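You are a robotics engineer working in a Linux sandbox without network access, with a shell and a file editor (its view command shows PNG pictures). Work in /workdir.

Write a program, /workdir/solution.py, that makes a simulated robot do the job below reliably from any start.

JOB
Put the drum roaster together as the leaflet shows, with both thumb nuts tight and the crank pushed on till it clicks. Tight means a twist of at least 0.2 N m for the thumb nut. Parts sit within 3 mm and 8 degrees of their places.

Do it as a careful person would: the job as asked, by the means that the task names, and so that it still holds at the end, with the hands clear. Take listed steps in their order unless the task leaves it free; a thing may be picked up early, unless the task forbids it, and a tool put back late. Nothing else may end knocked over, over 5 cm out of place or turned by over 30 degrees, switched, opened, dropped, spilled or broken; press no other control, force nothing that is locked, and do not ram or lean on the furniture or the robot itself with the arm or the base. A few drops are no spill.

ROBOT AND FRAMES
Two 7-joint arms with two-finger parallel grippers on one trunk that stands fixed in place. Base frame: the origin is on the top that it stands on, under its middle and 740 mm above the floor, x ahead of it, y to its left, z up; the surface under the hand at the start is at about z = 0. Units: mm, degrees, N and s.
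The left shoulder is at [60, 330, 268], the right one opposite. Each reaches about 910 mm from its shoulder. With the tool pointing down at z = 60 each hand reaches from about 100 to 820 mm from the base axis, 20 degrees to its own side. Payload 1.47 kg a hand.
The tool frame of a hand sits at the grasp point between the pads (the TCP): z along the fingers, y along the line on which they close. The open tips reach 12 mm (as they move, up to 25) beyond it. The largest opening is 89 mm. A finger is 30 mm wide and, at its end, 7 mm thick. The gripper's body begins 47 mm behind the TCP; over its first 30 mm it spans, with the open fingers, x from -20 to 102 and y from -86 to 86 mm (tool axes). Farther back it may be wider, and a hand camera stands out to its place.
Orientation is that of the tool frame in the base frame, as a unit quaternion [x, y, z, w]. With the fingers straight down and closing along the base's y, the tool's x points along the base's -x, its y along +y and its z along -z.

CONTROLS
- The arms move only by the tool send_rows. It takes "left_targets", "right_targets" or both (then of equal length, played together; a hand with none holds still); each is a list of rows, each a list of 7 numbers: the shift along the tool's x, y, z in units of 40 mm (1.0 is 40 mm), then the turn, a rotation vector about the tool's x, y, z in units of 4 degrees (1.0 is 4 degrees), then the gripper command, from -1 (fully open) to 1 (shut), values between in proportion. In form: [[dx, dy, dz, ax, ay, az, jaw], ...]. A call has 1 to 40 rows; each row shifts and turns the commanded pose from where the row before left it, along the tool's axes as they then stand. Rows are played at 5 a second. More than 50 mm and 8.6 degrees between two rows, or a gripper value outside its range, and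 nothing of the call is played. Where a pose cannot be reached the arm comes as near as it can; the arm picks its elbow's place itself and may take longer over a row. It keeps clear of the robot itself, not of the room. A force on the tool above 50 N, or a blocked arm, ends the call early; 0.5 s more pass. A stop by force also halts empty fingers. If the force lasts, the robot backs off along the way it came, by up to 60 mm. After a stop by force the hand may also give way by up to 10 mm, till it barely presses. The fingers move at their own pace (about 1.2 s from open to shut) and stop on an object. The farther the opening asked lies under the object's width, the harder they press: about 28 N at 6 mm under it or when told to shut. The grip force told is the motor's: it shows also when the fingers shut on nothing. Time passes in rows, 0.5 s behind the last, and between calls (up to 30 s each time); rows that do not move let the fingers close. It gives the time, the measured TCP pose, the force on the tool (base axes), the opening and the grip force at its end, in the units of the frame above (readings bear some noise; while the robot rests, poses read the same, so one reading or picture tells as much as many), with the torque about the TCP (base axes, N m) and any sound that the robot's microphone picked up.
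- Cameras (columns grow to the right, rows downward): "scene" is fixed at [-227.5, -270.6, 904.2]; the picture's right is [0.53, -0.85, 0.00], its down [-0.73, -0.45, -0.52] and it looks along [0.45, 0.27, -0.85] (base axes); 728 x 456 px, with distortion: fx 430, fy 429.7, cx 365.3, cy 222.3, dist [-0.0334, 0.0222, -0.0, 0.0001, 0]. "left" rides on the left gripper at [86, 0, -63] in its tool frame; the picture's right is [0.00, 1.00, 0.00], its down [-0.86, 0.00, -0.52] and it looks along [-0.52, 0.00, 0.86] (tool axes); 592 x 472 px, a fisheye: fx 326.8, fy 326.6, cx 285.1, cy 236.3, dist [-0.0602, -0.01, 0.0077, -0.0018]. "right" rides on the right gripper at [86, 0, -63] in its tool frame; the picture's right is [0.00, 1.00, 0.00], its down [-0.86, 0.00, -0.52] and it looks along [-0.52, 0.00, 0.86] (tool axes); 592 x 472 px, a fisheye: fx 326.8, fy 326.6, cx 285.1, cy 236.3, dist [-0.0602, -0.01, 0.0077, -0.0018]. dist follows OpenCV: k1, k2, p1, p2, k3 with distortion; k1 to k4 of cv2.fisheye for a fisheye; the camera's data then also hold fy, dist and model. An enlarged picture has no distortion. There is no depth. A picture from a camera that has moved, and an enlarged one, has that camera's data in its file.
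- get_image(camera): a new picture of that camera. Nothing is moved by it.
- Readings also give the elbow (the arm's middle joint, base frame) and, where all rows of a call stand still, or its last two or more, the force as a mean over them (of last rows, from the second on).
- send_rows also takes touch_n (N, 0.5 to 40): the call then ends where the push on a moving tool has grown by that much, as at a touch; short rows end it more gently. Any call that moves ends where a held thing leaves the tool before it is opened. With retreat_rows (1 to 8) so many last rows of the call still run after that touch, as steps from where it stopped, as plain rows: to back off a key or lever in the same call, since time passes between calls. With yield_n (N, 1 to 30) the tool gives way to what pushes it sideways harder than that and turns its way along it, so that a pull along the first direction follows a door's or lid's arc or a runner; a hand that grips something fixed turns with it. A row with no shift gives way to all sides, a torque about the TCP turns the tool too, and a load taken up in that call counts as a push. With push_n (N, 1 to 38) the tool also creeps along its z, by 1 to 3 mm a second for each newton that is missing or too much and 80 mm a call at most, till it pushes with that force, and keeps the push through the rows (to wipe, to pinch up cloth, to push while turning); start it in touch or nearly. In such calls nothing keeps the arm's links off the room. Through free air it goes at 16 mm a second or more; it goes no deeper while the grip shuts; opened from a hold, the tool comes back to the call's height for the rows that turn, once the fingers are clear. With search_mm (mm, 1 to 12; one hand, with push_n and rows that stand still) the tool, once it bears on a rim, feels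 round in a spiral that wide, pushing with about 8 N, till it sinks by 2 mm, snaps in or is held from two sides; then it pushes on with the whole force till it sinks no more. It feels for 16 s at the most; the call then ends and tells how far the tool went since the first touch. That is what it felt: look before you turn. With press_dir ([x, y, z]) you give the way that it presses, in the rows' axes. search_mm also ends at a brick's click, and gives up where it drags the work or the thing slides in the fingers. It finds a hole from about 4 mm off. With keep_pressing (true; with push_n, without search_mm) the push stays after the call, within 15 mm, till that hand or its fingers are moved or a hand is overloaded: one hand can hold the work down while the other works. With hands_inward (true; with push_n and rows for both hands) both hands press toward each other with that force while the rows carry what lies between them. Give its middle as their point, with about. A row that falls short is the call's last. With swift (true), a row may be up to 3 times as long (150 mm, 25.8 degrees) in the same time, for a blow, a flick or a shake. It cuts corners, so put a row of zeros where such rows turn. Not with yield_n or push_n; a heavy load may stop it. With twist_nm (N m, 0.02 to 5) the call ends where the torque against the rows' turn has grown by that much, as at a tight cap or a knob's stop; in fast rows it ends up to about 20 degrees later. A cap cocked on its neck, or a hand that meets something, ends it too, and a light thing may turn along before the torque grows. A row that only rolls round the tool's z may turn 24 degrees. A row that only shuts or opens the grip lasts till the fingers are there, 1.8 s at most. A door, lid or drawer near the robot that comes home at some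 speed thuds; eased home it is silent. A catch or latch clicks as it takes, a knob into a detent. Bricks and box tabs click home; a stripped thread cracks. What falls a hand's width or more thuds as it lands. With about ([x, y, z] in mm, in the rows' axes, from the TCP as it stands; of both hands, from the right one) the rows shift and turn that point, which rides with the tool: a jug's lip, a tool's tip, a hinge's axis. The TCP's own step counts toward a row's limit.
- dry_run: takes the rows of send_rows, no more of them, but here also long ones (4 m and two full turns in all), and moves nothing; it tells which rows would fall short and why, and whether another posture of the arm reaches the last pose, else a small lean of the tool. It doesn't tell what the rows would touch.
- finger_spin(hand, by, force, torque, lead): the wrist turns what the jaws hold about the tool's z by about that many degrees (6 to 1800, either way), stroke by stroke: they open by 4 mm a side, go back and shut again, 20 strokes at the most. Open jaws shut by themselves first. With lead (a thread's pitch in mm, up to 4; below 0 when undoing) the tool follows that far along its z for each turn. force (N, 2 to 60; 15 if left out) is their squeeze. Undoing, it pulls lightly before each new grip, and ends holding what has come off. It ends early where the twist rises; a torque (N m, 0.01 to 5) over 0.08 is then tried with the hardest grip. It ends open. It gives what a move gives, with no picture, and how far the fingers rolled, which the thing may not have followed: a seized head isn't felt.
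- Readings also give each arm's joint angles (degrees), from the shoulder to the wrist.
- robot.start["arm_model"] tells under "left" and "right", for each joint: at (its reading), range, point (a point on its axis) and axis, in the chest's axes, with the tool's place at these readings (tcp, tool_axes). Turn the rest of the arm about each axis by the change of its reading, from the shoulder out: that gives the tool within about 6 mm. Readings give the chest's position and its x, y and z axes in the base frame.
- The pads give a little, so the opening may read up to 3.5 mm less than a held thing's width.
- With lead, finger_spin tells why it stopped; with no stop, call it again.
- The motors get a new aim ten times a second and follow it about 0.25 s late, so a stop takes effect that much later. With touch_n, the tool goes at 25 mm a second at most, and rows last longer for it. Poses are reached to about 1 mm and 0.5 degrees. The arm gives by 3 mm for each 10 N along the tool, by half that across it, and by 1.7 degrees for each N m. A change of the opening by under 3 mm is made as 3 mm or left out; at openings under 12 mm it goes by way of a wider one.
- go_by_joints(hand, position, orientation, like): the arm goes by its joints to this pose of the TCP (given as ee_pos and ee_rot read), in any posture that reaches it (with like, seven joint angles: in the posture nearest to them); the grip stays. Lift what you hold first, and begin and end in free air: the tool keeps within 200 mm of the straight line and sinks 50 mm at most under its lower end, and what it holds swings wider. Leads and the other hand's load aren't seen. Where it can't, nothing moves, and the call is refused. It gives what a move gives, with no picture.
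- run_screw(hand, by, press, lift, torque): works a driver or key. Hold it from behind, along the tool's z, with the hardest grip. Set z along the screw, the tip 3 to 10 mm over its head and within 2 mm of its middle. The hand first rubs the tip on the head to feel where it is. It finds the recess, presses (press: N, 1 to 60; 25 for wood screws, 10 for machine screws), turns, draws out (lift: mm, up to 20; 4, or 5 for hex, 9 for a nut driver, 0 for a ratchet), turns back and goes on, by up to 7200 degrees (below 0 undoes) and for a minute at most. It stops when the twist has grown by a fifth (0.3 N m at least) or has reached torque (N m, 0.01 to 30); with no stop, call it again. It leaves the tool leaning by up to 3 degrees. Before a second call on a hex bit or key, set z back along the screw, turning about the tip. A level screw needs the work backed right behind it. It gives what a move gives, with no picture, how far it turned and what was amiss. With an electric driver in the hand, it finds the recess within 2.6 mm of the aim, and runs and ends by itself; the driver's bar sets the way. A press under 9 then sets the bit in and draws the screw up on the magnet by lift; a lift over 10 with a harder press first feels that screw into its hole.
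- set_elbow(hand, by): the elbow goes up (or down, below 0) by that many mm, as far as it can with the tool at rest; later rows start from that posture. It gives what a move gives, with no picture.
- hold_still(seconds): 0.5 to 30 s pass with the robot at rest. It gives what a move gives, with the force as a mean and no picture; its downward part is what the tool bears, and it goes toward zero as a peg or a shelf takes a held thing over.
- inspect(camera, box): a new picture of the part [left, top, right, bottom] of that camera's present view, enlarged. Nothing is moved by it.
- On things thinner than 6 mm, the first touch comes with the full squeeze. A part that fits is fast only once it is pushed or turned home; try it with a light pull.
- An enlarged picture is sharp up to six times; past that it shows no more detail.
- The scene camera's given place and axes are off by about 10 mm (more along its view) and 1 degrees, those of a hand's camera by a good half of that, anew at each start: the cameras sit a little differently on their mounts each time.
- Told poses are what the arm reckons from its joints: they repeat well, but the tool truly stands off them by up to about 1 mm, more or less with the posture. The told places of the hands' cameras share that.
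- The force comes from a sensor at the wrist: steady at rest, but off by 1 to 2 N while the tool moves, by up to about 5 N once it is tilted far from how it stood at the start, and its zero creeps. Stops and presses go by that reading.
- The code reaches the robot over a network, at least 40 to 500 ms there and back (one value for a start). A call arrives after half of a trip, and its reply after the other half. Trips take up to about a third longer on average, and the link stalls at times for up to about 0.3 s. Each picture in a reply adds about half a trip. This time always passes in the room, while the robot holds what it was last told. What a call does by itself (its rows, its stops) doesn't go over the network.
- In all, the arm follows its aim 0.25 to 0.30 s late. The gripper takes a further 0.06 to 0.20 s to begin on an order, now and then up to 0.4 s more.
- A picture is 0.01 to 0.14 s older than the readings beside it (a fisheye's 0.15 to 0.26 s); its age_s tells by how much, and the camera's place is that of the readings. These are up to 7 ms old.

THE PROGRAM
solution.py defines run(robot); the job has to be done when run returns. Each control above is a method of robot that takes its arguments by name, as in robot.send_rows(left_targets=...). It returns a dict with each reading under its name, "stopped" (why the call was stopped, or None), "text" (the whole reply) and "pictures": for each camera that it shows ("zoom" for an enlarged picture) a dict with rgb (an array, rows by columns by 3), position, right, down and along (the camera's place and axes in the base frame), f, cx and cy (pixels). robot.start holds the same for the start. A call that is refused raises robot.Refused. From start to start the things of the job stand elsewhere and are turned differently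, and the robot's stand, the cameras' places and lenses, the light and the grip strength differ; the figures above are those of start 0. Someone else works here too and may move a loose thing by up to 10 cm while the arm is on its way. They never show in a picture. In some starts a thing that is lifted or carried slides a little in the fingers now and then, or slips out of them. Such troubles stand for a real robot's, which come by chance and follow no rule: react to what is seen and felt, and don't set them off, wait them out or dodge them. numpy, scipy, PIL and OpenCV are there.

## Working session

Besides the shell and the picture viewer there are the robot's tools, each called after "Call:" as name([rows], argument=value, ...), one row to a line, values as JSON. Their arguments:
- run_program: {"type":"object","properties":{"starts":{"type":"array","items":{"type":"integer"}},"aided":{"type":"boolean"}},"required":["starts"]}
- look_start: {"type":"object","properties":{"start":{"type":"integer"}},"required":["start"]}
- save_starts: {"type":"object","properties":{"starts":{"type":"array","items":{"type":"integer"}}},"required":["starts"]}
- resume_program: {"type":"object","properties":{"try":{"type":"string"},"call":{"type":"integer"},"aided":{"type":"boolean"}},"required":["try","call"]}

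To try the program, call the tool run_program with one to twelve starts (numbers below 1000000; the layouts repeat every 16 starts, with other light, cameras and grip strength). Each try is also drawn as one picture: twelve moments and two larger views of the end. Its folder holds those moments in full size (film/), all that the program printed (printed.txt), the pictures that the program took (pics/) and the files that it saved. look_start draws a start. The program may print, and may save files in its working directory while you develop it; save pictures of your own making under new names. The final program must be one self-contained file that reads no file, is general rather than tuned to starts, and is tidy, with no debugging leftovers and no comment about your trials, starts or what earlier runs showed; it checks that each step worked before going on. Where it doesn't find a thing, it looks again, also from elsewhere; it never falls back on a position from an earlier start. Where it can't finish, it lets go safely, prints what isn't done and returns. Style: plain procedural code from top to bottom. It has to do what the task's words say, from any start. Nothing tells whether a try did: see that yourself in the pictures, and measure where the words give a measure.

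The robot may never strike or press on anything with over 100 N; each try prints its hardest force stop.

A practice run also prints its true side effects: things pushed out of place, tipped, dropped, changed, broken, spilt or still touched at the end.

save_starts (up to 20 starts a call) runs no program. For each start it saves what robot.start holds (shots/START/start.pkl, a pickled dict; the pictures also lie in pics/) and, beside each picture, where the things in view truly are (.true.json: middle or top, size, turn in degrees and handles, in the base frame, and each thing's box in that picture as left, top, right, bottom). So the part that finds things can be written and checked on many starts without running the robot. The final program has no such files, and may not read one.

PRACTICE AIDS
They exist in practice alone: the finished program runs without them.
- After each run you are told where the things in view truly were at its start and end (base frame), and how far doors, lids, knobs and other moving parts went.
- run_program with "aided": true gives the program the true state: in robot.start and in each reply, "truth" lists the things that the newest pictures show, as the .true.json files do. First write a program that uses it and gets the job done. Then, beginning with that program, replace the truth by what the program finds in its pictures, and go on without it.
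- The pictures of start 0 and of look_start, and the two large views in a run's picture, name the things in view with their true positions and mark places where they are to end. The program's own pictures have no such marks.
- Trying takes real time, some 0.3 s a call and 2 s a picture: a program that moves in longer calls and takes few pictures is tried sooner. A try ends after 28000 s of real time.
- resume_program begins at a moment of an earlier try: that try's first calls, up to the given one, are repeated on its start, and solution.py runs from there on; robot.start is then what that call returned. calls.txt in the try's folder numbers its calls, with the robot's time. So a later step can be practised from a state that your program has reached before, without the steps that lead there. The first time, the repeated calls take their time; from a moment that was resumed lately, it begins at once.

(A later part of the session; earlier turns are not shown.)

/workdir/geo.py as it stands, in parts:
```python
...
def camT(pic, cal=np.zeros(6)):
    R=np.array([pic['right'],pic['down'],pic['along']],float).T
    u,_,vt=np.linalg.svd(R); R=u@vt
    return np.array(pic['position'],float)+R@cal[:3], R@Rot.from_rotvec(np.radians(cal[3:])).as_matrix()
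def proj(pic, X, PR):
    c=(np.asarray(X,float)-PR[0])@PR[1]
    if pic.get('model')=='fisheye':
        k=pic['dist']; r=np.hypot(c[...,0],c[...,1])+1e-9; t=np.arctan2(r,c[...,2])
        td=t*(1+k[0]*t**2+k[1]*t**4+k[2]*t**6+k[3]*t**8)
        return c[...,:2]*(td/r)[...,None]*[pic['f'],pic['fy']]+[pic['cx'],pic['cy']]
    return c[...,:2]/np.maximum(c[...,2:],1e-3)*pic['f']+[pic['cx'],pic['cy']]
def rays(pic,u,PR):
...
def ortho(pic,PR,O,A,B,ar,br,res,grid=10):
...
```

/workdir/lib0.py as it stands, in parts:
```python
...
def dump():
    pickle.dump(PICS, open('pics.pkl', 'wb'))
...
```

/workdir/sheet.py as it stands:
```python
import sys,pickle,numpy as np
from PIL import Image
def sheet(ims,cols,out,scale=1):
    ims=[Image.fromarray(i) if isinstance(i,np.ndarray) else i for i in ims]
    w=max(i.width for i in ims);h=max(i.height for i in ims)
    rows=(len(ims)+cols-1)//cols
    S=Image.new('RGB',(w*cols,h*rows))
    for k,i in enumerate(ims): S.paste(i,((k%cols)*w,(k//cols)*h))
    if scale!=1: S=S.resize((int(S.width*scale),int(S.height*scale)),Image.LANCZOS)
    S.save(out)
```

View /workdir/v/a.png

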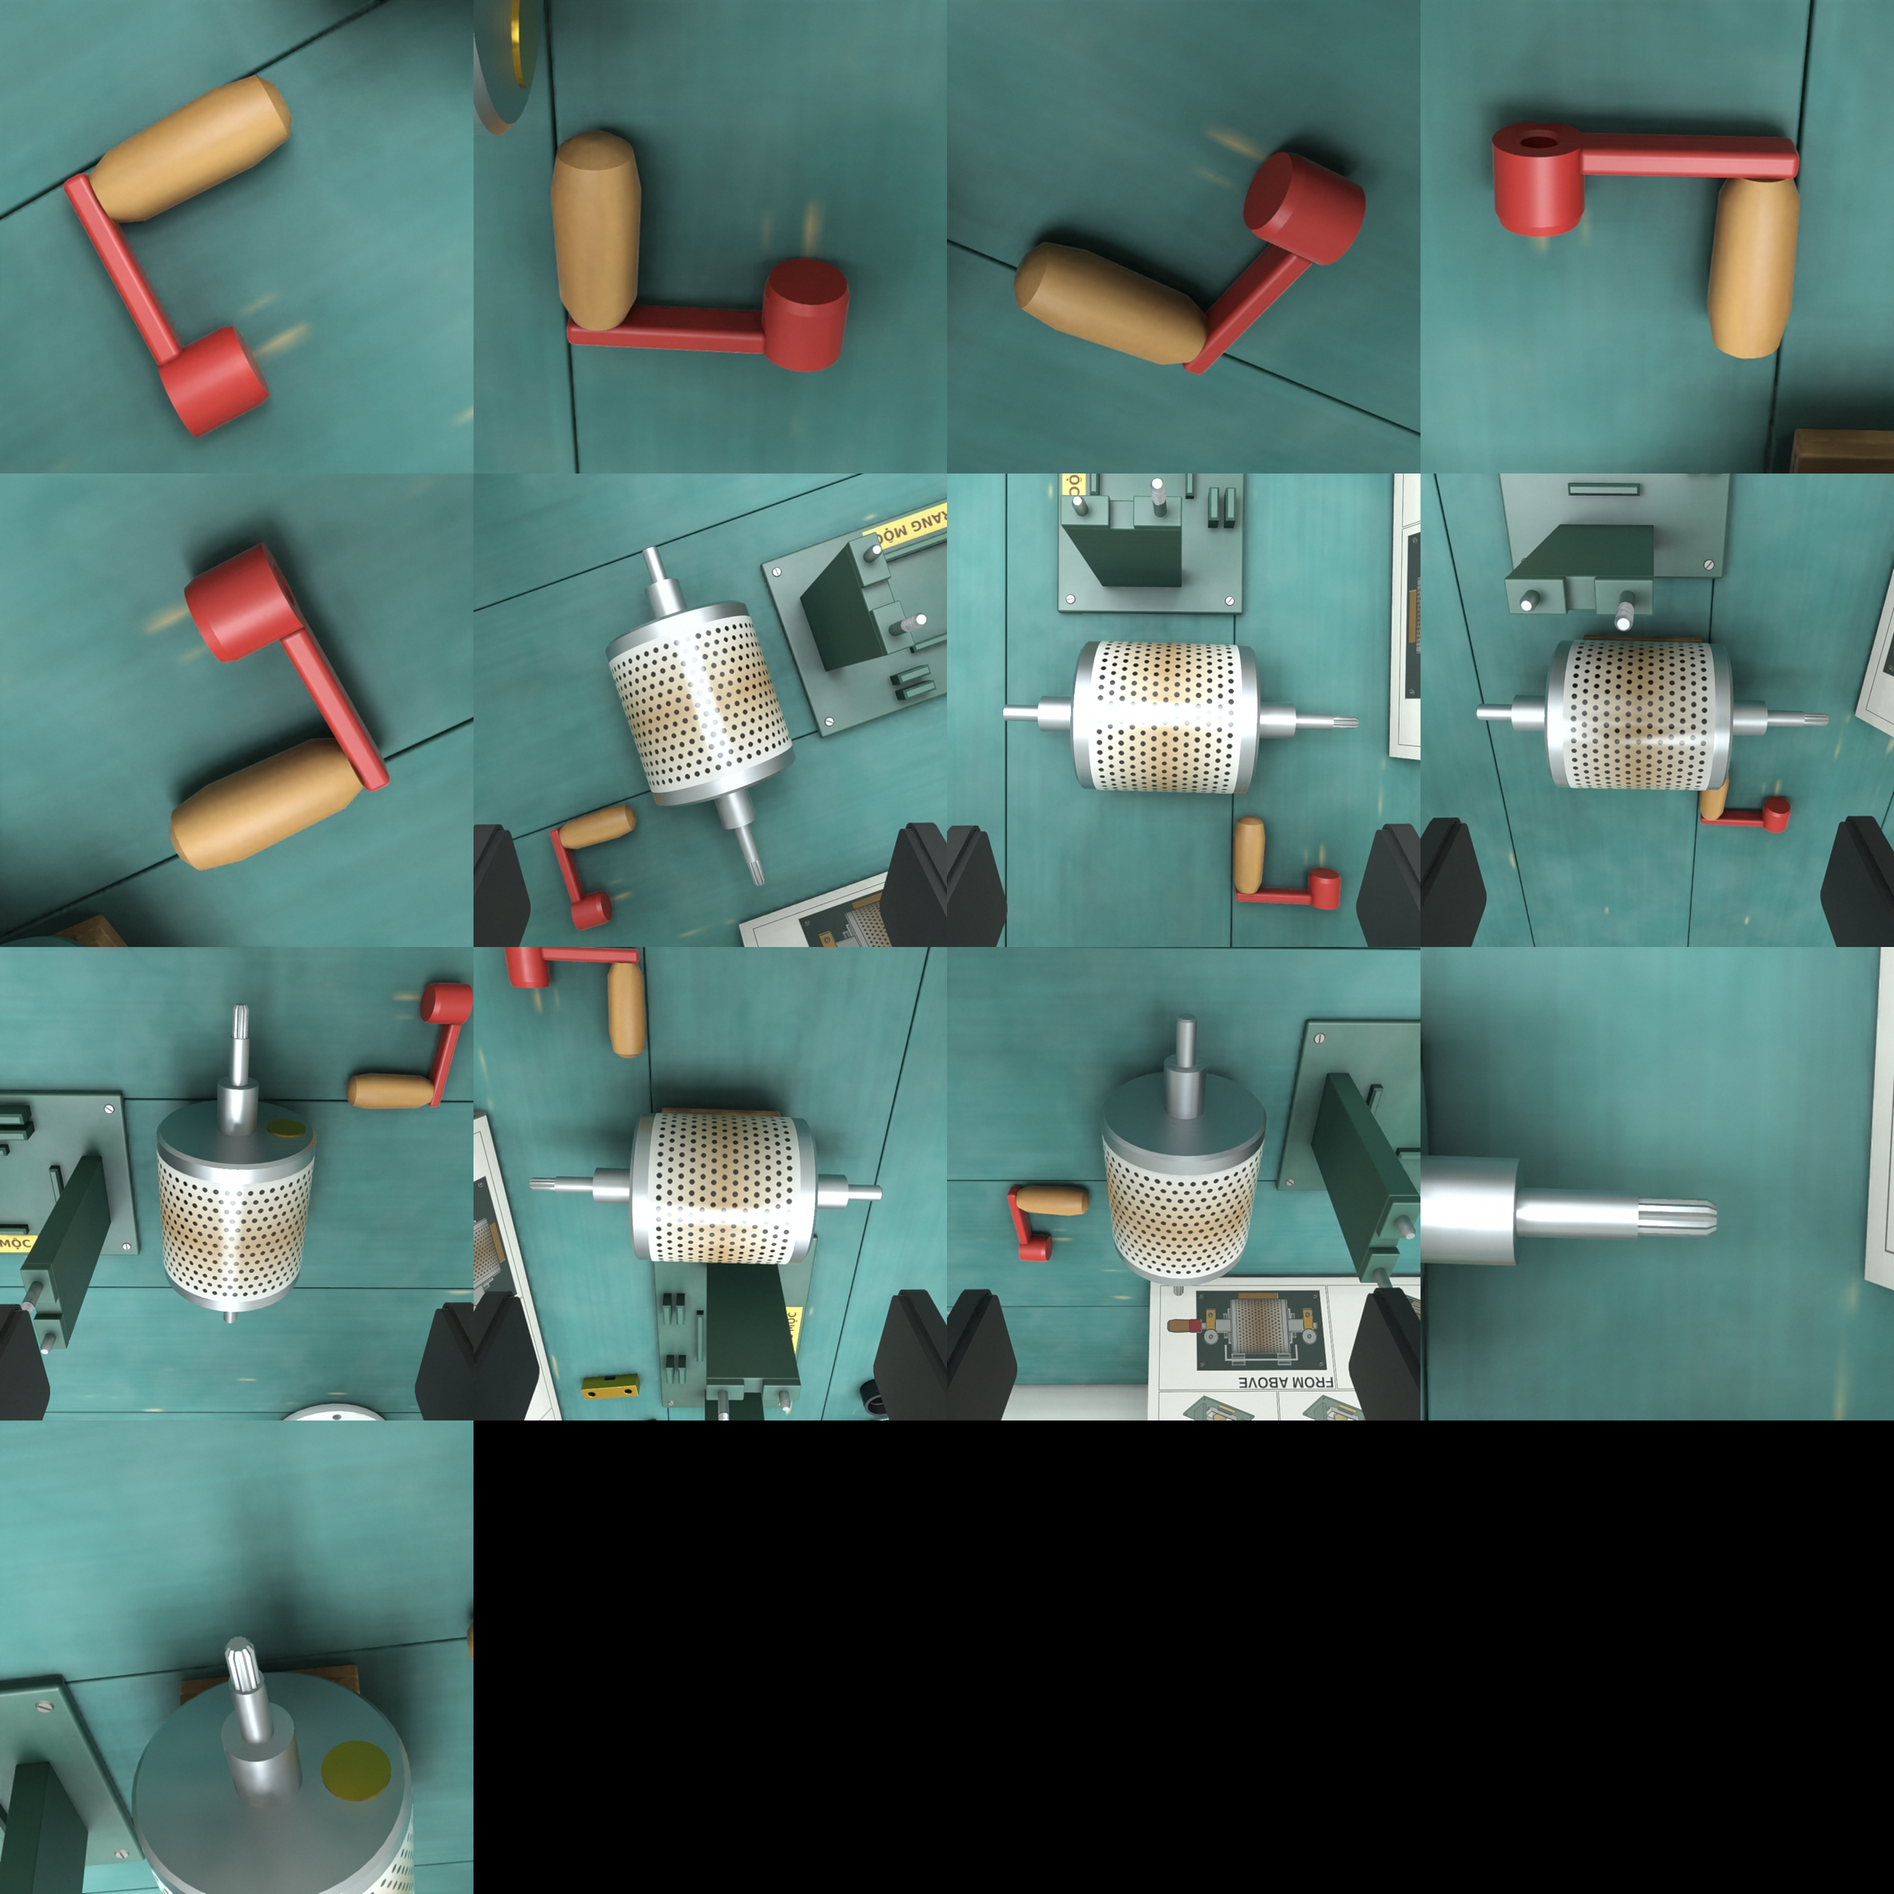

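View /workdir/v/b.png

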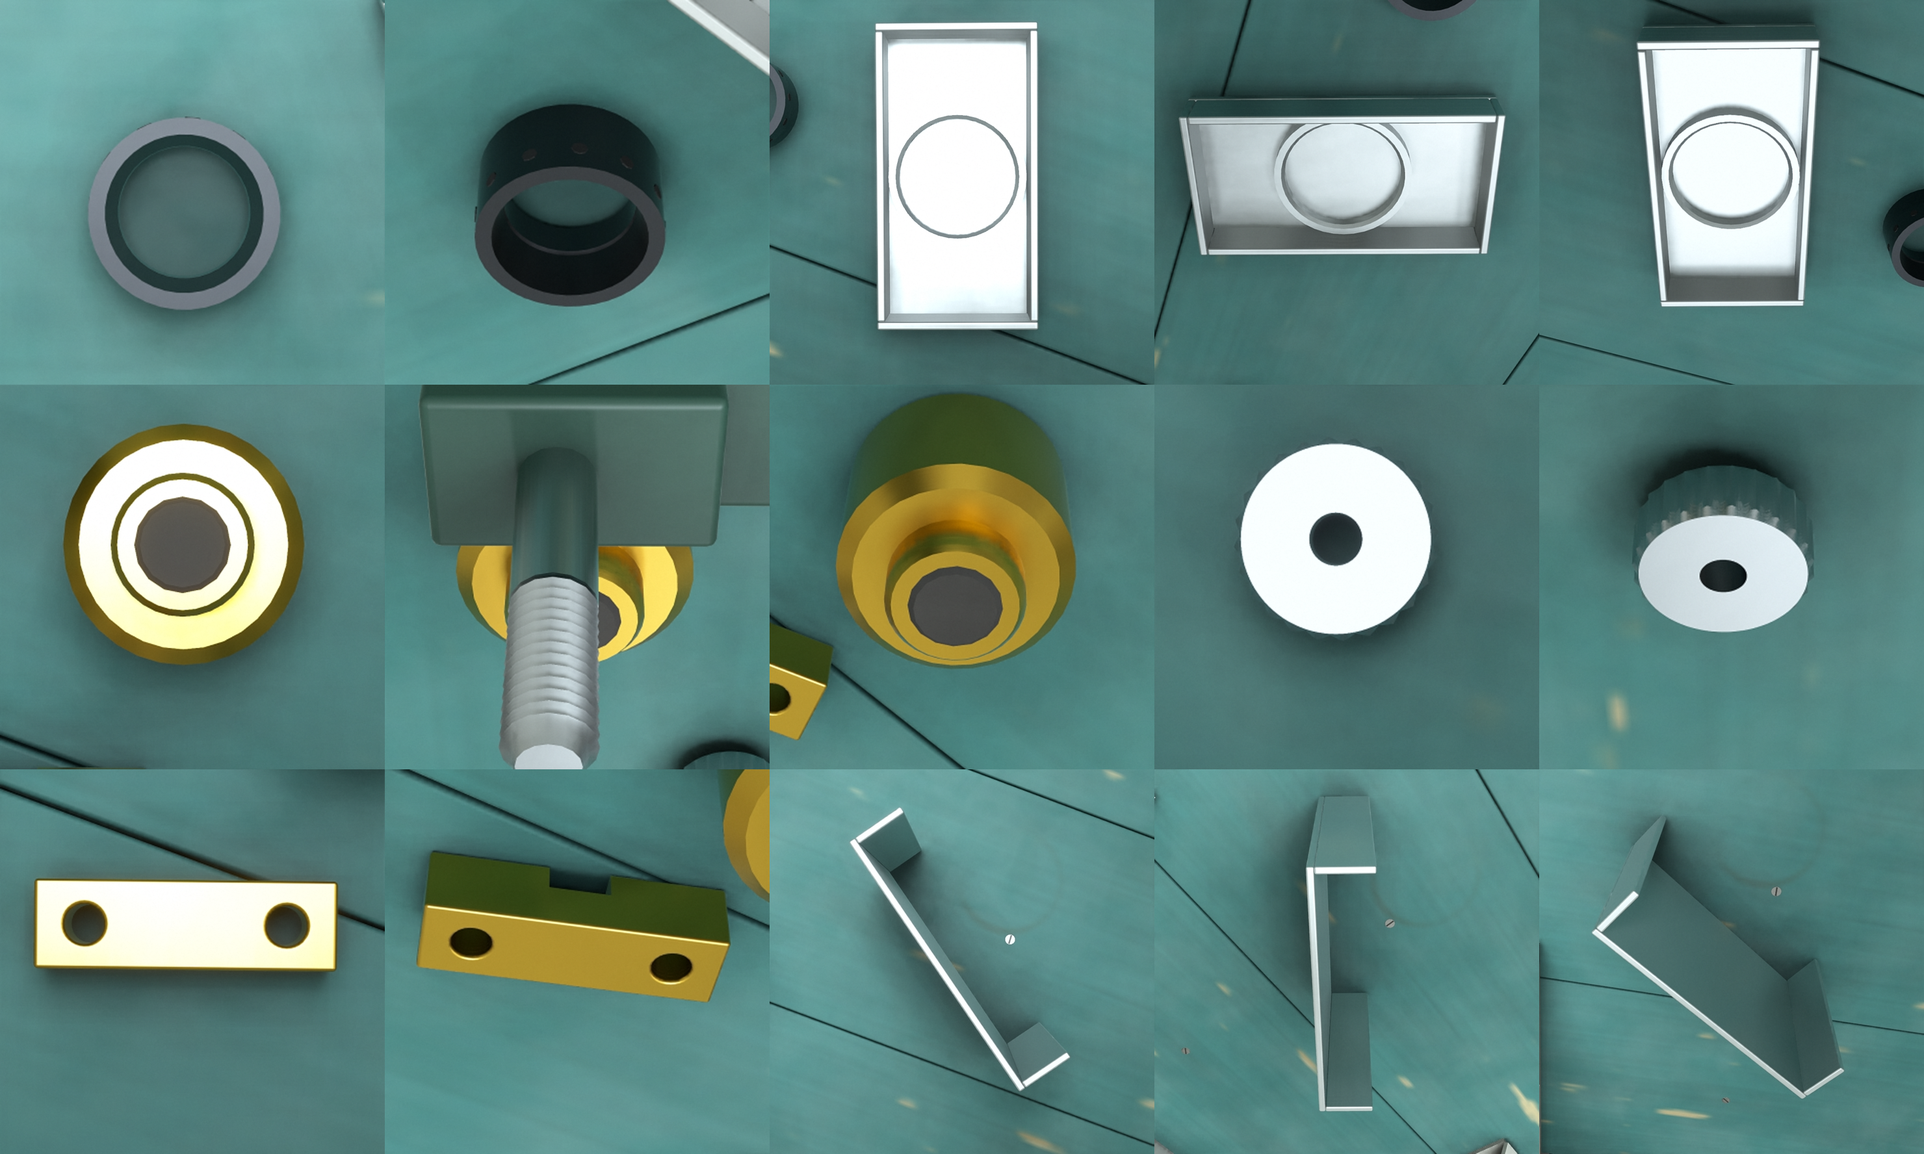

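```bash
cd /workdir; cat > fitter.py <<'E'
from geo import *
def T4(p=(0,0,0),R=None):
    T=np.eye(4); T[:3,3]=p
    if R is not None: T[:3,:3]=R
    return T
def rz(a): return Rot.from_euler('z',a,degrees=True).as_matrix()
def app(T,X): return np.asarray(X,float)@T[:3,:3].T+T[:3,3]
def step(v): return T4(v[:3],Rot.from_rotvec(np.radians(v[3:])).as_matrix())
E3=np.eye(3)
def new(): return dict(pt=[],tan=[],sil=[],solid=[])
def line(m,a,b,n):
    a,b=np.array(a,float),np.array(b,float)
    for s in (np.arange(n)+.5)/n*.9+.05: m['pt'].append(a+(b-a)*s); m['tan'].append((b-a)/np.linalg.norm(b-a))
def loop(m,P,n):
    for i in range(len(P)): line(m,P[i-1],P[i],n)
def circle(m,c,r,ax=2,n=32):
    u,v=E3[(ax+1)%3],E3[(ax+2)%3]
    for a in np.arange(n)*2*np.pi/n+.1: m['pt'].append(c+r*(np.cos(a)*u+np.sin(a)*v)); m['tan'].append(-np.sin(a)*u+np.cos(a)*v)
def box(m,lo,hi,n=(8,8,8)):
    lo,hi=np.minimum(lo,hi).astype(float),np.maximum(lo,hi).astype(float)
    for ax in range(3):
        for i in (lo,hi):
            for j in (lo,hi):
                a=np.zeros(3); a[(ax+1)%3]=i[(ax+1)%3]; a[(ax+2)%3]=j[(ax+2)%3]
                if n[ax]: line(m,a+E3[ax]*lo[ax],a+E3[ax]*hi[ax],n[ax])
    m['solid'].append(np.r_[np.c_[E3,-hi],np.c_[-E3,lo]])
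def lathe(m,c,prof,ax=2,n=32,ns=6,skip=()):
    c=np.array(c,float); u,v=E3[(ax+1)%3],E3[(ax+2)%3]; A=E3[ax]
    for k,(t,r) in enumerate(prof):
        if k not in skip: circle(m,c+A*t,r,ax,n)
    for (t0,r0),(t1,r1) in zip(prof,prof[1:]):
        if t1-t0<.3: continue
        sl=(r1-r0)/(t1-t0)
        if abs(sl)<.4:
            for s in (np.arange(ns)+.5)/ns:
                for side in (-1,1): m['sil'].append(np.r_[c+A*(t0+s*(t1-t0)),A,r0+s*(r1-r0),sl,side])
        a=np.arange(24)*np.pi/12; N=np.cos(a)[:,None]*u+np.sin(a)[:,None]*v-sl*A
        H=np.c_[N,-N@(c+A*t0)-r0*.992]/np.hypot(1,sl)
        m['solid'].append(np.r_[H,[np.r_[A,-c[ax]-t1],np.r_[-A,c[ax]+t0]]])
def done(m):
    return dict(pt=np.array(m['pt']),tan=np.array(m['tan']),sil=np.array(m['sil']).reshape(-1,9),solid=m['solid'])
def samples(m,eye):
    s=m['sil']; c,A,r,sl,side=s[:,:3],s[:,3:6],s[:,6],s[:,7],s[:,8]
    d=eye-c; h=(d*A).sum(1); d=d-h[:,None]*A; L=np.linalg.norm(d,axis=1); d/=L[:,None]
    co=np.clip((r+sl*h)/L,-1,1); n=co[:,None]*d+(side*np.sqrt(1-co**2))[:,None]*np.cross(A,d)
    return np.r_[m['pt'],c+r[:,None]*n],np.r_[m['tan'],A+sl[:,None]*n]
def hidden(solids,X,eye,eps=.15):
    out=np.zeros(len(X),bool)
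    for H in solids:
        a=X@H[:,:3].T+H[:,3]+eps; b=H[:,:3]@eye+H[:,3]+eps
        with np.errstate(all='ignore'): t=a/(a-b)
        t0=np.where((a>0)&(b<=0),t,0).max(1); t1=np.where((a<=0)&(b>0),t,1).min(1)
        out|=(t0<t1)&~((a>0)&(b>0)).any(1)
    return out
def search(pic,u,nrm,reach,sig=1.):
    if 'g' not in pic: pic['g']=cv2.GaussianBlur(np.sqrt(pic['rgb'].astype(np.float32)+8)*20,(0,0),.8)
    s=np.arange(-reach-3,reach+4,dtype=float); tan=nrm@[[0,1],[-1,0]]
    prof=0
    for k in (-2,0,2):
        q=(u[:,None]+s[None,:,None]*nrm[:,None]+k*tan[:,None]).astype(np.float32)
        prof=prof+cv2.remap(pic['g'],q[...,0],q[...,1],cv2.INTER_LINEAR,borderMode=cv2.BORDER_REPLICATE)/3
    g=np.linalg.norm(prof[:,2:]-prof[:,:-2],axis=2)/2
    a,b,c=g[:,:-2],g[:,1:-1],g[:,2:]
    off=s[2:-2]+.5*(a-c)/np.minimum(a-2*b+c,-1e-6)
    st=np.where((b>=a)&(b>c)&(b>2)&(b>.15*b.max(1,keepdims=True)),b,0)
    return np.where(st>0,off,1e3),st
def draw(pic,m,PR,T):
    eye=app(np.linalg.inv(T),PR[0]); X,t=samples(m,eye); k=~hidden(m['solid'],X,eye)
    im=pic['rgb'].copy()
    for u in proj(pic,app(T,X[k]),PR):
        if 0<=u[0]<im.shape[1]-1 and 0<=u[1]<im.shape[0]-1: cv2.circle(im,(int(u[0]*16),int(u[1]*16)),16,(255,0,255),-1,cv2.LINE_AA,4)
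    return im
def solve(x,build,sig,reaches,verbose=True):
    """build(x) -> list of (pic, PR, model, T); Gauss-Newton with priors sig around the first x"""
    x0=x.copy()
    for reach in reaches:
        obs=[]
        for pic,PR,m,T in build(x):
            eye=app(np.linalg.inv(T),PR[0]); X,t=samples(m,eye)
            u=proj(pic,app(T,X),PR); d=proj(pic,app(T,X+.1*t),PR)-u; L=np.linalg.norm(d,axis=1)
            sc=pic['f']/np.linalg.norm(X-eye,axis=1)
            k=~hidden(m['solid'],X,eye)&(u>4).all(1)&(u<np.array(pic['rgb'].shape[1::-1])-5).all(1)&(L>.02*sc)
            if k.sum()==0: obs.append(None); continue
            n=(d[k]/L[k,None])@[[0,1],[-1,0]]
            off,st=search(pic,u[k],n,int(np.ceil(max(2,reach*sc.mean()))))
            obs.append((k,u[k],n,off,st,sc[k]))
        def shift(x):
            o=[]
            for (pic,PR,m,T),ob in zip(build(x),obs):
                if ob is None: continue
                X,_=samples(m,app(np.linalg.inv(T),PR[0]))
                o.append(((proj(pic,app(T,X[ob[0]]),PR)-ob[1])*ob[2]).sum(1)/ob[5])
            return np.concatenate(o)
        J=np.array([shift(x+1e-3*e)/1e-3 for e in np.eye(len(x))]).T
        O=[ob for ob in obs if ob is not None]; W=max(ob[3].shape[1] for ob in O)
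        off=np.concatenate([np.pad(ob[3]/ob[5][:,None],((0,0),(0,W-ob[3].shape[1])),constant_values=1e3) for ob in O])
        st=np.concatenate([np.pad(ob[4],((0,0),(0,W-ob[3].shape[1]))) for ob in O])
        d=np.zeros(len(x))
        for s in np.geomspace(reach,reach/4,8):
            r=off-(J@d)[:,None]; w=np.minimum(st,15)/15*np.exp(-.5*(r/s)**2); j=w.argmax(1); i=np.arange(len(j))
            w=w[i,j]; y=np.where(w>1e-6,off[i,j],0)
            A=(J.T*w)@J/s**2+np.diag(1/sig**2)
            d=np.linalg.solve(A,J.T@(w*y)/s**2-(x-x0)/sig**2)
        x=x+d
    if verbose: print('support %.2f rms %.3f'%(w.mean(),np.sqrt((w*(y-J@d)**2).sum()/w.sum())))
    return x,np.sqrt(np.diag(np.linalg.inv(A)))
E
cat > m1.py <<'E'
from fitter import *
def tri(obs):
    A=0;b=0
    for pic,u,c in obs:
        PR=camT(pic,c); d=rays(pic,np.array(u,float),PR); M=np.eye(3)-np.outer(d,d); A=A+M; b=b+M@PR[0]
    return np.linalg.solve(A,b)
P=pickle.load(open('runs/003_start0/pics.pkl','rb'))
c=np.array([-0.58,-2.67,-13,0.65,-0.11,0.03])
O=np.array([355,-3,0.]); R=rz(-96); X=R[:,0]; Y=R[:,1]
ims=[ortho(P[i],camT(P[i],c),O+X*xx,Y,[0,0,1],(-45,45),(90,165),.14,5) for i,xx in ((31,-89),(32,89),(34,-89),(17,89),(19,-89),(12,89))]
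sheet(ims,3,'v/a.png')
E
python3 m1.py
```

```text
(no output)
```

View /workdir/v/a.png

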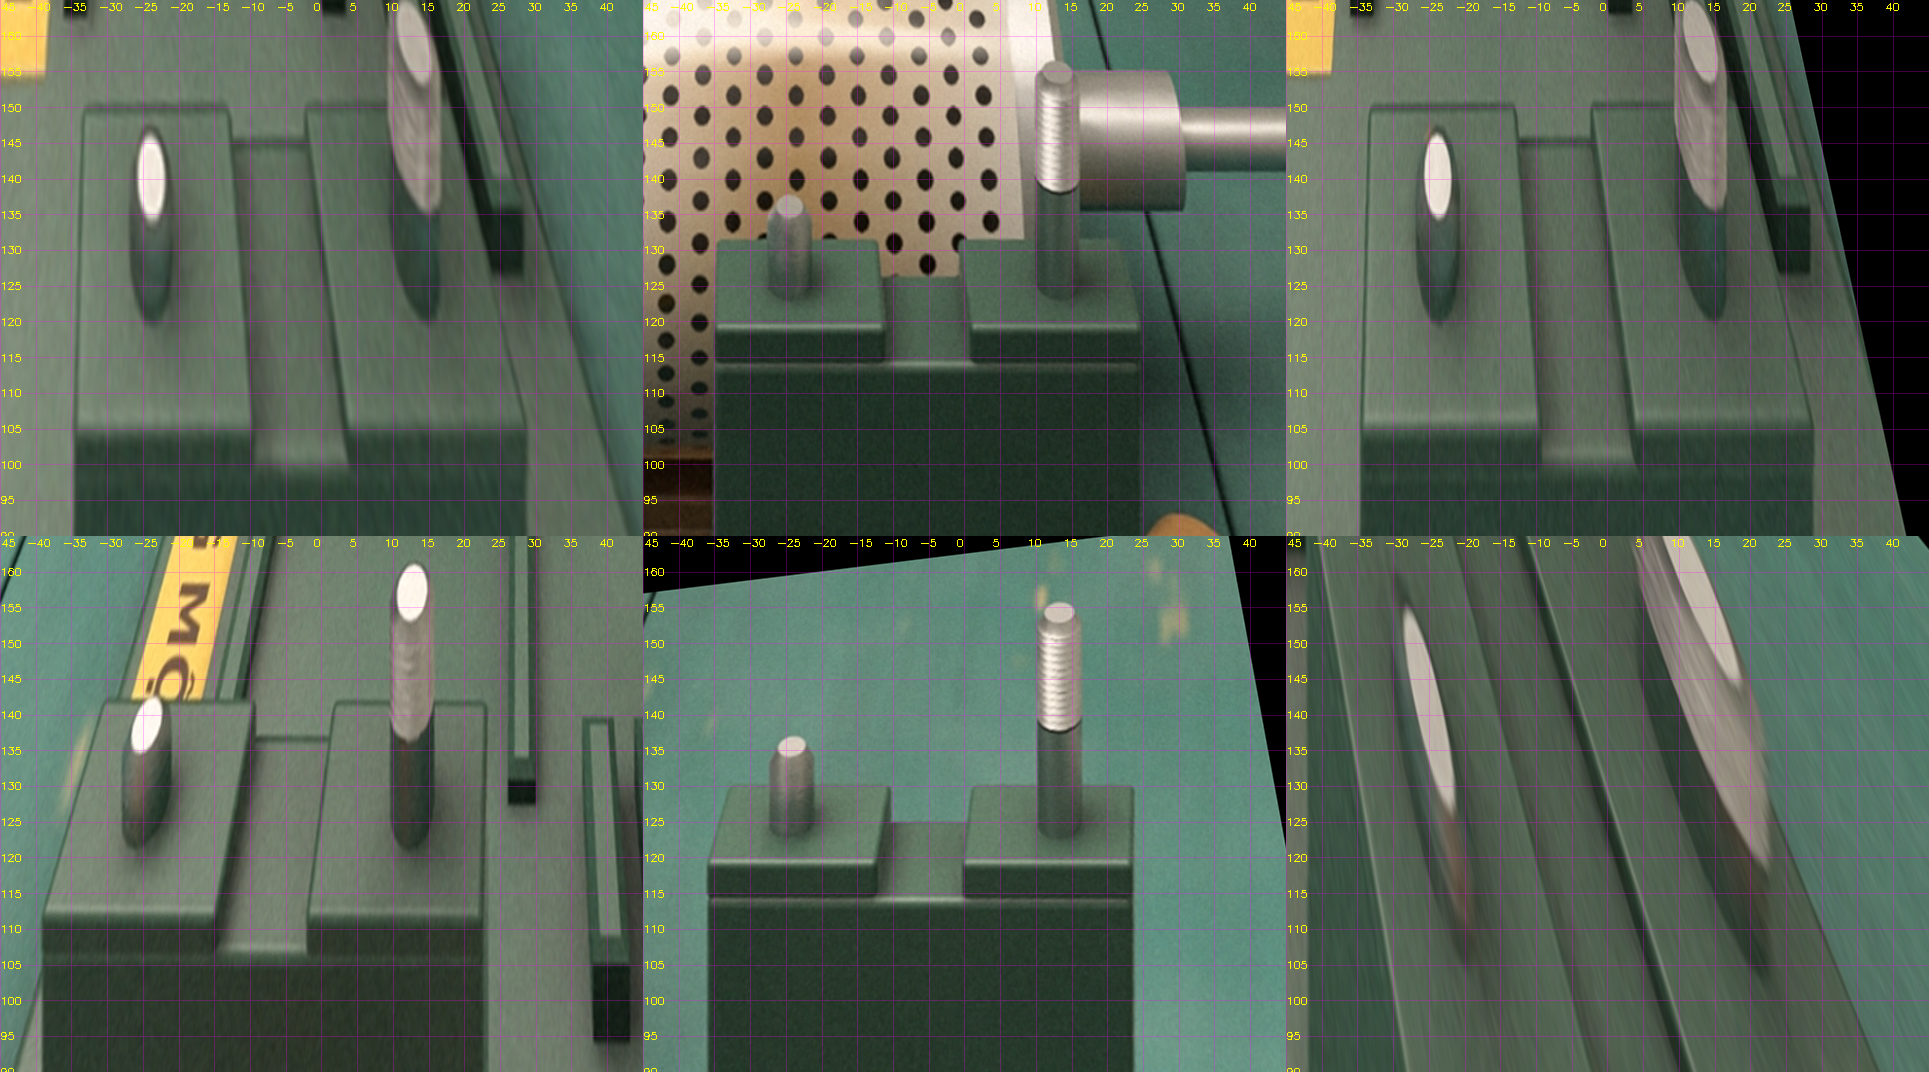

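```bash
cd /workdir; cat > m2.py <<'E'
from fitter import *
D=dict(px=114,py0=-62,py1=72,pz=5,sx=107,sy0=-54,sy1=64,sz=5.8,sr=3.4,lx=37,ly0=-60,ly1=-43,xi=81.5,xo=96.5,wy=29,nz=120,tz=125,ny=5.8,hx=89,hy=19,dz=135.5,dr=1.9,stz=154,str=2,r=3,th=139,
 rx0=60,rx1=66,ry=21,rz=11,fx=31.5,fy0=31,fy1=37,bx0=30,bx1=54,by0=48,by1=56,by2=60,by3=68,bz=19,ch=1.2)
def stand(d):
    globals().update({'_'+k:v for k,v in d.items()}); m=new()
    box(m,[-_px,_py0,0],[_px,_py1,_pz],(24,16,0))
    loop(m,[[-_lx,_ly0,_pz+.2],[_lx,_ly0,_pz+.2],[_lx,_ly1,_pz+.2],[-_lx,_ly1,_pz+.2]],12)
    for s in (-1,1):
        for y in (_sy0,_sy1): circle(m,np.array([s*_sx,y,_sz]),_sr,2,12)
        box(m,[s*_xi,-_wy,_pz],[s*_xo,_wy,_nz],(3,8,12))
        for t in (-1,1): box(m,[s*_xi,t*_ny,_nz],[s*_xo,t*_wy,_tz],(6,8,2))
        lathe(m,[s*_hx,-_hy,0],[(_tz,_r),(_dz-2.5,_r),(_dz,_dr)],n=12,ns=4,skip=(1,))
        lathe(m,[s*_hx,_hy,0],[(_tz,_r),(_th,_r),(_stz-1.5,_r),(_stz,_str)],n=12,ns=4,skip=(2,))
        def wedge(x0,x1,y0,y1,z):
            loop(m,[[x0,y0,_pz],[x1,y0,_pz],[x1,y1,_pz],[x0,y1,_pz]],5)
            e=_ch; loop(m,[[x0+e,y0+e,z],[x1-e,y0+e,z],[x1-e,y1-e,z],[x0+e,y1-e,z]],5)
            k=new(); box(k,[x0+.3,y0+.3,0],[x1-.3,y1-.3,z-2]); m['solid']+=k['solid']
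        wedge(*sorted([s*_rx0,s*_rx1]),-_ry,_ry,_rz)
        wedge(-_fx,_fx,*sorted([s*_fy0,s*_fy1]),_rz)
        wedge(*sorted([s*_bx0,s*_bx1]),_by0,_by1,_bz); wedge(*sorted([s*_bx0,s*_bx1]),_by2,_by3,_bz)
    return done(m)
if __name__=='__main__':
    P=pickle.load(open('runs/003_start0/pics.pkl','rb'))
    Z=[p for p in P[:40] if 'model' not in p]; Z=Z[:16]+Z[20:]
    K=list(D); f0=[p['f'] for p in Z]
    cache={}
    def build(x):
        key=x[10:10+len(K)].tobytes()
        if key not in cache: cache[key]=stand(dict(zip(K,x[10:])))
        m=cache[key]; T=T4([x[6],x[7],0],rz(x[8])); o=[]
        for i,p in enumerate(Z):
            e=x[10+len(K)+6*(i//4):][:6]
            c,R=camT(p,x[:6]); p['f']=f0[i]*(1+x[9]/100)
            o.append((p,(c+e[:3],Rot.from_rotvec(np.radians(e[3:])).as_matrix()@R),m,T))
        return o
    x=np.r_[-0.58,-2.67,-13,0.65,-0.11,0.03,350,-2.5,-96,0,list(D.values()),np.zeros(42)]
    sig=np.r_[5,5,5,1,1,1,5,5,2,1e-4,np.ones(len(K))*1.5,[.5,.5,.5,.07,.07,.07]*7]
    x,sd=solve(x,build,sig,[3,2,1.5,1,.8,.6])
    print(x[:10]); print({k:round(float(v),2) for k,v in zip(K,x[10:])}); print(x[10+len(K):].reshape(-1,6))
    B=build(x); sheet([draw(B[i][0],B[i][2],B[i][1],B[i][3]) for i in (0,2,6,14,21,22)],3,'v/a.png')
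    pickle.dump(x,open('v/x.pkl','wb'))
E
time python3 m2.py
```

```text
support 0.57 rms 0.097
[ -1.37  -4.38 -13.16   0.29   0.06  -0.06 349.77  -2.51 -96.1    0.  ]
{'px': 112.99, 'py0': -60.99, 'py1': 73.21, 'pz': 2.73, 'sx': 105.16, 'sy0': -52.04, 'sy1': 64.56, 'sz': 3.36, 'sr': 2.75, 'lx': 36.49, 'ly0': -58.35, 'ly1': -41.54, 'xi': 81.42, 'xo': 95.49, 'wy': 28.92, 'nz': 121.65, 'tz': 126.19, 'ny': 5.81, 'hx': 88.53, 'hy': 18.75, 'dz': 136.79, 'dr': 1.85, 'stz': 155.58, 'str': 2.04, 'r': 3.08, 'th': 141.45, 'rx0': 63.03, 'rx1': 63.02, 'ry': 20.86, 'rz': 9.67, 'fx': 29.71, 'fy0': 32.77, 'fy1': 35.97, 'bx0': 29.06, 'bx1': 52.14, 'by0': 47.86, 'by1': 55.12, 'by2': 59.46, 'by3': 65.5, 'bz': 17.62, 'ch': 0.0}
[[ 0.25  0.09 -0.16 -0.02  0.04  0.02]
 [-0.53  0.23 -0.13 -0.07 -0.03  0.01]
 [-0.19 -0.01 -0.43  0.01 -0.06  0.05]
 [ 0.09 -0.2   0.22 -0.01 -0.09 -0.03]
 [-0.14 -0.45  0.26  0.07 -0.12  0.02]
 [-0.07  0.24  0.29  0.04 -0.09  0.  ]
 [ 0.59  0.11 -0.07  0.03  0.01 -0.06]]
real	0m15.741s
user	0m16.761s
sys	0m0.480s
```

View /workdir/v/a.png

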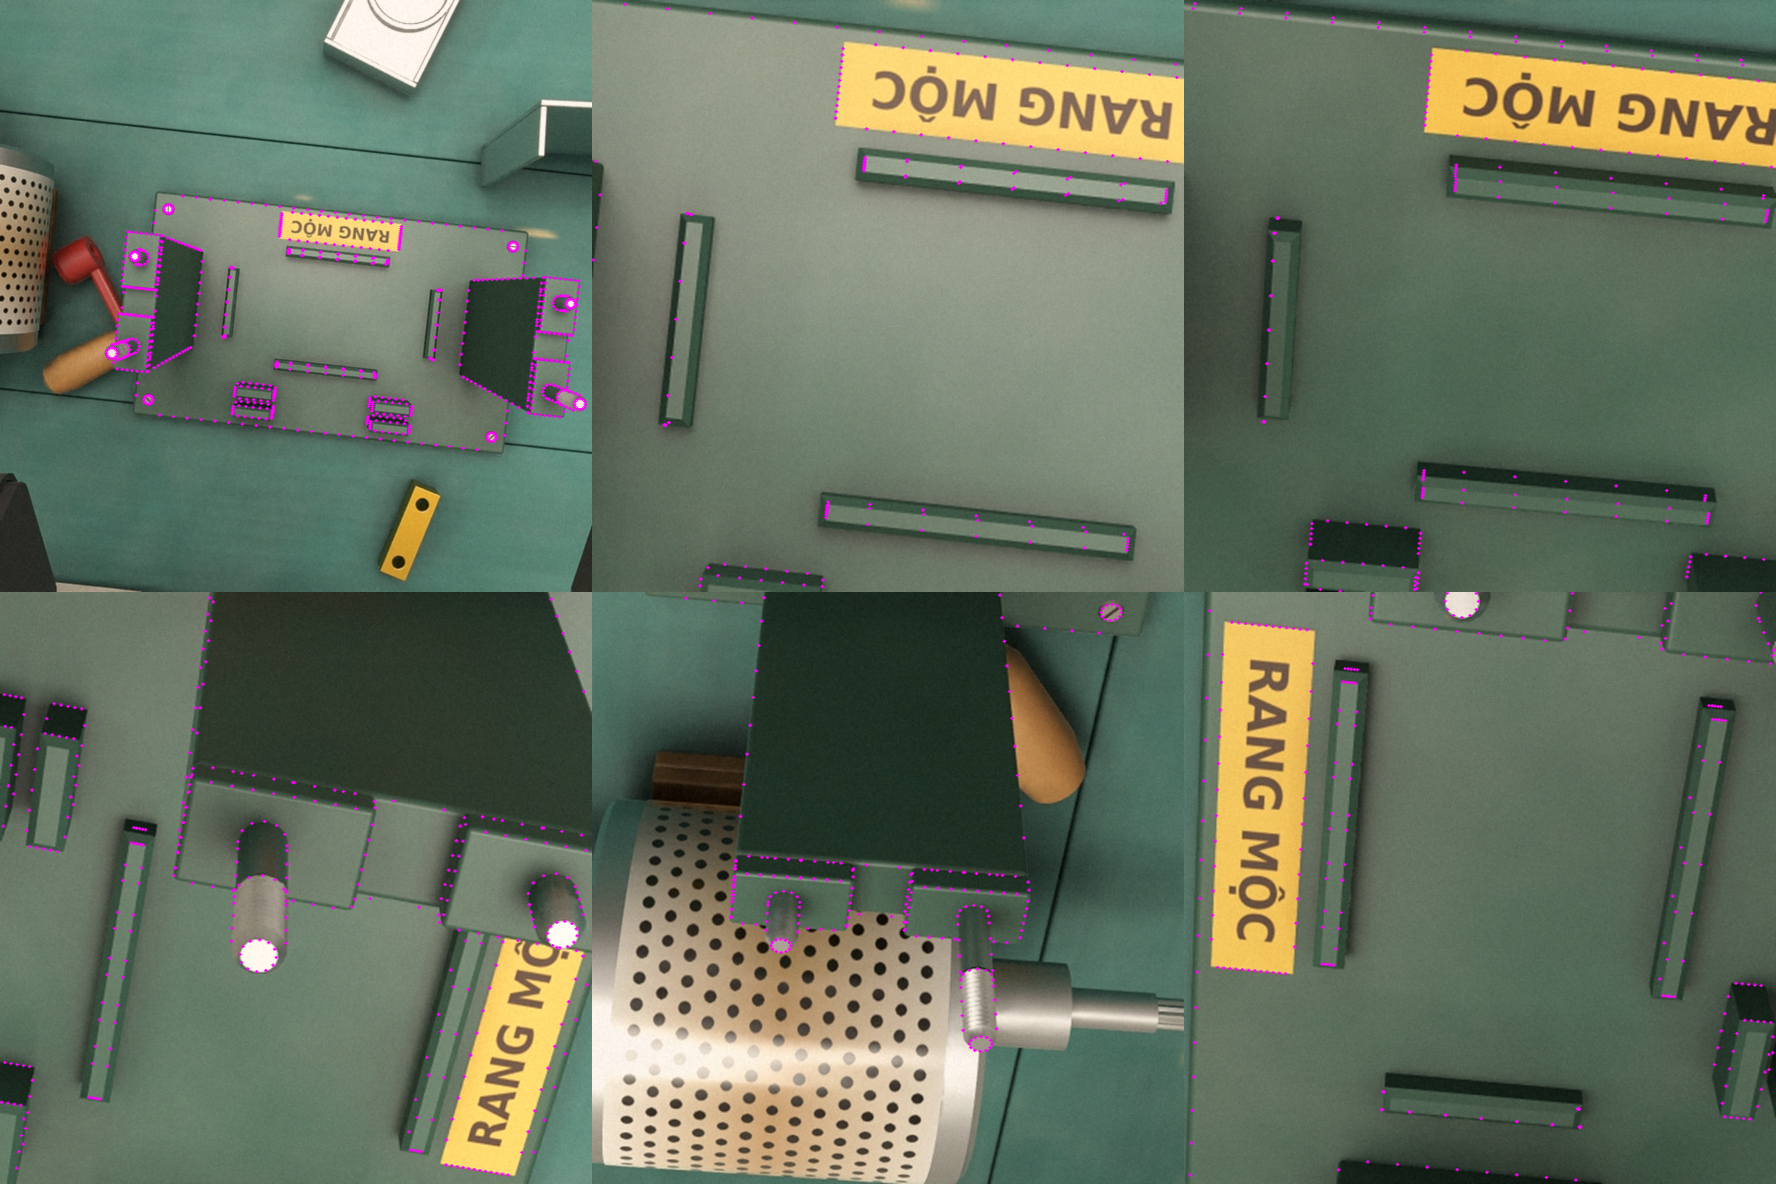

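```bash
cd /workdir; cat > m3.py <<'E'
from fitter import *
import sys
D=dict(cap_h=18,cap_r=3.9,cap_n=5.8,cap_nz=5, nut_r=11.3,nut_h=3.1, bu_z0=28,bu_z1=31,bu_r1=18,bu_nr=11.5,bu_z2=39.5,bu_z3=41.5,bu_r3=10,bu_w=7.2,bu_wz=42,
 pan_w=2.4,pan_f=2,pan_ri=22.3,pan_ro=25,pan_z=8, sc_t=3)
def models(d):
    globals().update({'_'+k:v for k,v in d.items()}); M={}
    m=new(); box(m,[-8,-27,0],[8,27,14],(8,20,5))
    for s in (-1,1): circle(m,np.array([0,s*_cap_h,14]),_cap_r,2,16); loop(m,[[s*8,-_cap_n,0],[s*8,_cap_n,0],[s*8,_cap_n,_cap_nz],[s*8,-_cap_n,_cap_nz]],4)
    M['cap']=done(m)
    m=new(); lathe(m,[0,0,0],[(0,12),(14,_nut_r)]); circle(m,np.array([0,0,14]),_nut_h,2,16); M['nut']=done(m)
    m=new(); lathe(m,[0,0,0],[(0,21),(_bu_z0,21),(_bu_z1,_bu_r1),(_bu_z1,_bu_nr),(_bu_z2,_bu_nr),(_bu_z3,_bu_r3)]); circle(m,np.array([0,0,_bu_wz]),_bu_w,2,16); M['burner']=done(m)
    m=new()
    for s in (-1,1): box(m,[s*55,-29,0],[s*(55-_pan_w),29,18],(0,12,4)); box(m,[-55+_pan_w,s*29,0],[55-_pan_w,s*(29-_pan_w),18],(20,0,0))
    for r,z in ((_pan_ri,_pan_z),(_pan_ro,_pan_z)): circle(m,np.array([0,0,z]),r)
    a,b=55-_pan_w,29-_pan_w; loop(m,[[-a,-b,_pan_f],[a,-b,_pan_f],[a,b,_pan_f],[-a,b,_pan_f]],10)
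    M['pan']=done(m)
    m=new(); box(m,[-62,13,0],[62,13-_sc_t,95],(24,0,8))
    for s in (-1,1): box(m,[s*62,-13,0],[s*(62-_sc_t),13-_sc_t,95],(2,8,8))
    M['screen']=done(m)
    return M
P=pickle.load(open('runs/004_start12/pics.pkl','rb'))
Z=[p for p in P if 'model' not in p and p['tag'] in ('cap','nut','burner','pan','screen')]; del Z[4]
X0=dict(pan=[223,122,20],burner=[389,130,0],nut=[354,219,0],cap=[450,115,19],screen=[535,266,-126]); N=list(X0); K=list(D); f0=[p['f'] for p in Z]
cache={}
def build(x):
    key=x[22:22+len(K)].tobytes()
    if key not in cache: cache[key]=models(dict(zip(K,x[22:])))
    o=[]
    for i,p in enumerate(Z):
        e=x[22+len(K)+6*i:][:6]; c,R=camT(p,x[:6]); p['f']=f0[i]*(1+x[6]/100); a=x[7+3*N.index(p['tag']):][:3]
        o.append((p,(c+e[:3],Rot.from_rotvec(np.radians(e[3:])).as_matrix()@R),cache[key][p['tag']],T4([a[0],a[1],0],rz(a[2]))))
    return o
x=np.r_[np.zeros(7),np.ravel(list(X0.values())),list(D.values()),np.zeros(6*len(Z))]
sig=np.r_[5,5,5,1,1,1,1e-4,[.5,.5,.5]*5,np.ones(len(K))*1e-3,[.01,.01,.01,.007,.007,.007]*len(Z)]
x,sd=solve(x,build,sig,[10,7,5,3,2]); print(x[:7])
sig=np.r_[5,5,5,1,1,1,1,[.5,.5,.5]*5,np.ones(len(K))*.7,[.5,.5,.5,.07,.07,.07]*len(Z)]
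x,sd=solve(x,build,sig,[1.5,1.2,1,.8,.6,.5])
print(x[:22],sd[:7]); print({k:round(float(v),2) for k,v in zip(K,x[22:])}); print(x[22+len(K):].reshape(-1,6)[:,:3].T)
B=build(x); sheet([draw(B[i][0],B[i][2],B[i][1],B[i][3]) for i in (1,2,4,6,8,11)],3,'v/a.png',.9)
E
time python3 m3.py
```

```text
support 0.73 rms 0.276
[ 2.97  5.21 10.5  -0.44 -0.43  0.19  0.  ]
support 0.67 rms 0.067
[   3.2     4.68    9.97   -0.56   -0.48    0.21    0.17  222.95  121.49   20.07  388.93  129.71   -0.    353.95  219.37   -0.    449.78  114.34   19.38
  534.78  265.97 -125.72] [0.27 0.22 0.43 0.03 0.05 0.1  0.16]
{'cap_h': 18.12, 'cap_r': 3.79, 'cap_n': 5.59, 'cap_nz': 5.57, 'nut_r': 12.12, 'nut_h': 3.35, 'bu_z0': 29.34, 'bu_z1': 32.38, 'bu_r1': 18.06, 'bu_nr': 12.01, 'bu_z2': 39.57, 'bu_z3': 40.89, 'bu_r3': 10.85, 'bu_w': 7.88, 'bu_wz': 40.98, 'pan_w': 2.33, 'pan_f': 1.6, 'pan_ri': 21.59, 'pan_ro': 23.11, 'pan_z': 8.89, 'sc_t': 2.64}
[[-0.02  0.06  0.17  0.06  0.3  -0.08  0.02  0.15 -0.42 -0.55  0.01  0.67]
 [-0.1  -0.38  0.33  0.16  0.05  0.24  0.01  0.15 -0.16  0.07  0.27 -0.39]
 [ 0.34 -0.19  0.81 -1.14 -0.7  -0.18 -0.02  0.71  0.3   0.01  0.09 -0.05]]
real	0m10.066s
user	0m11.423s
sys	0m0.388s
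```

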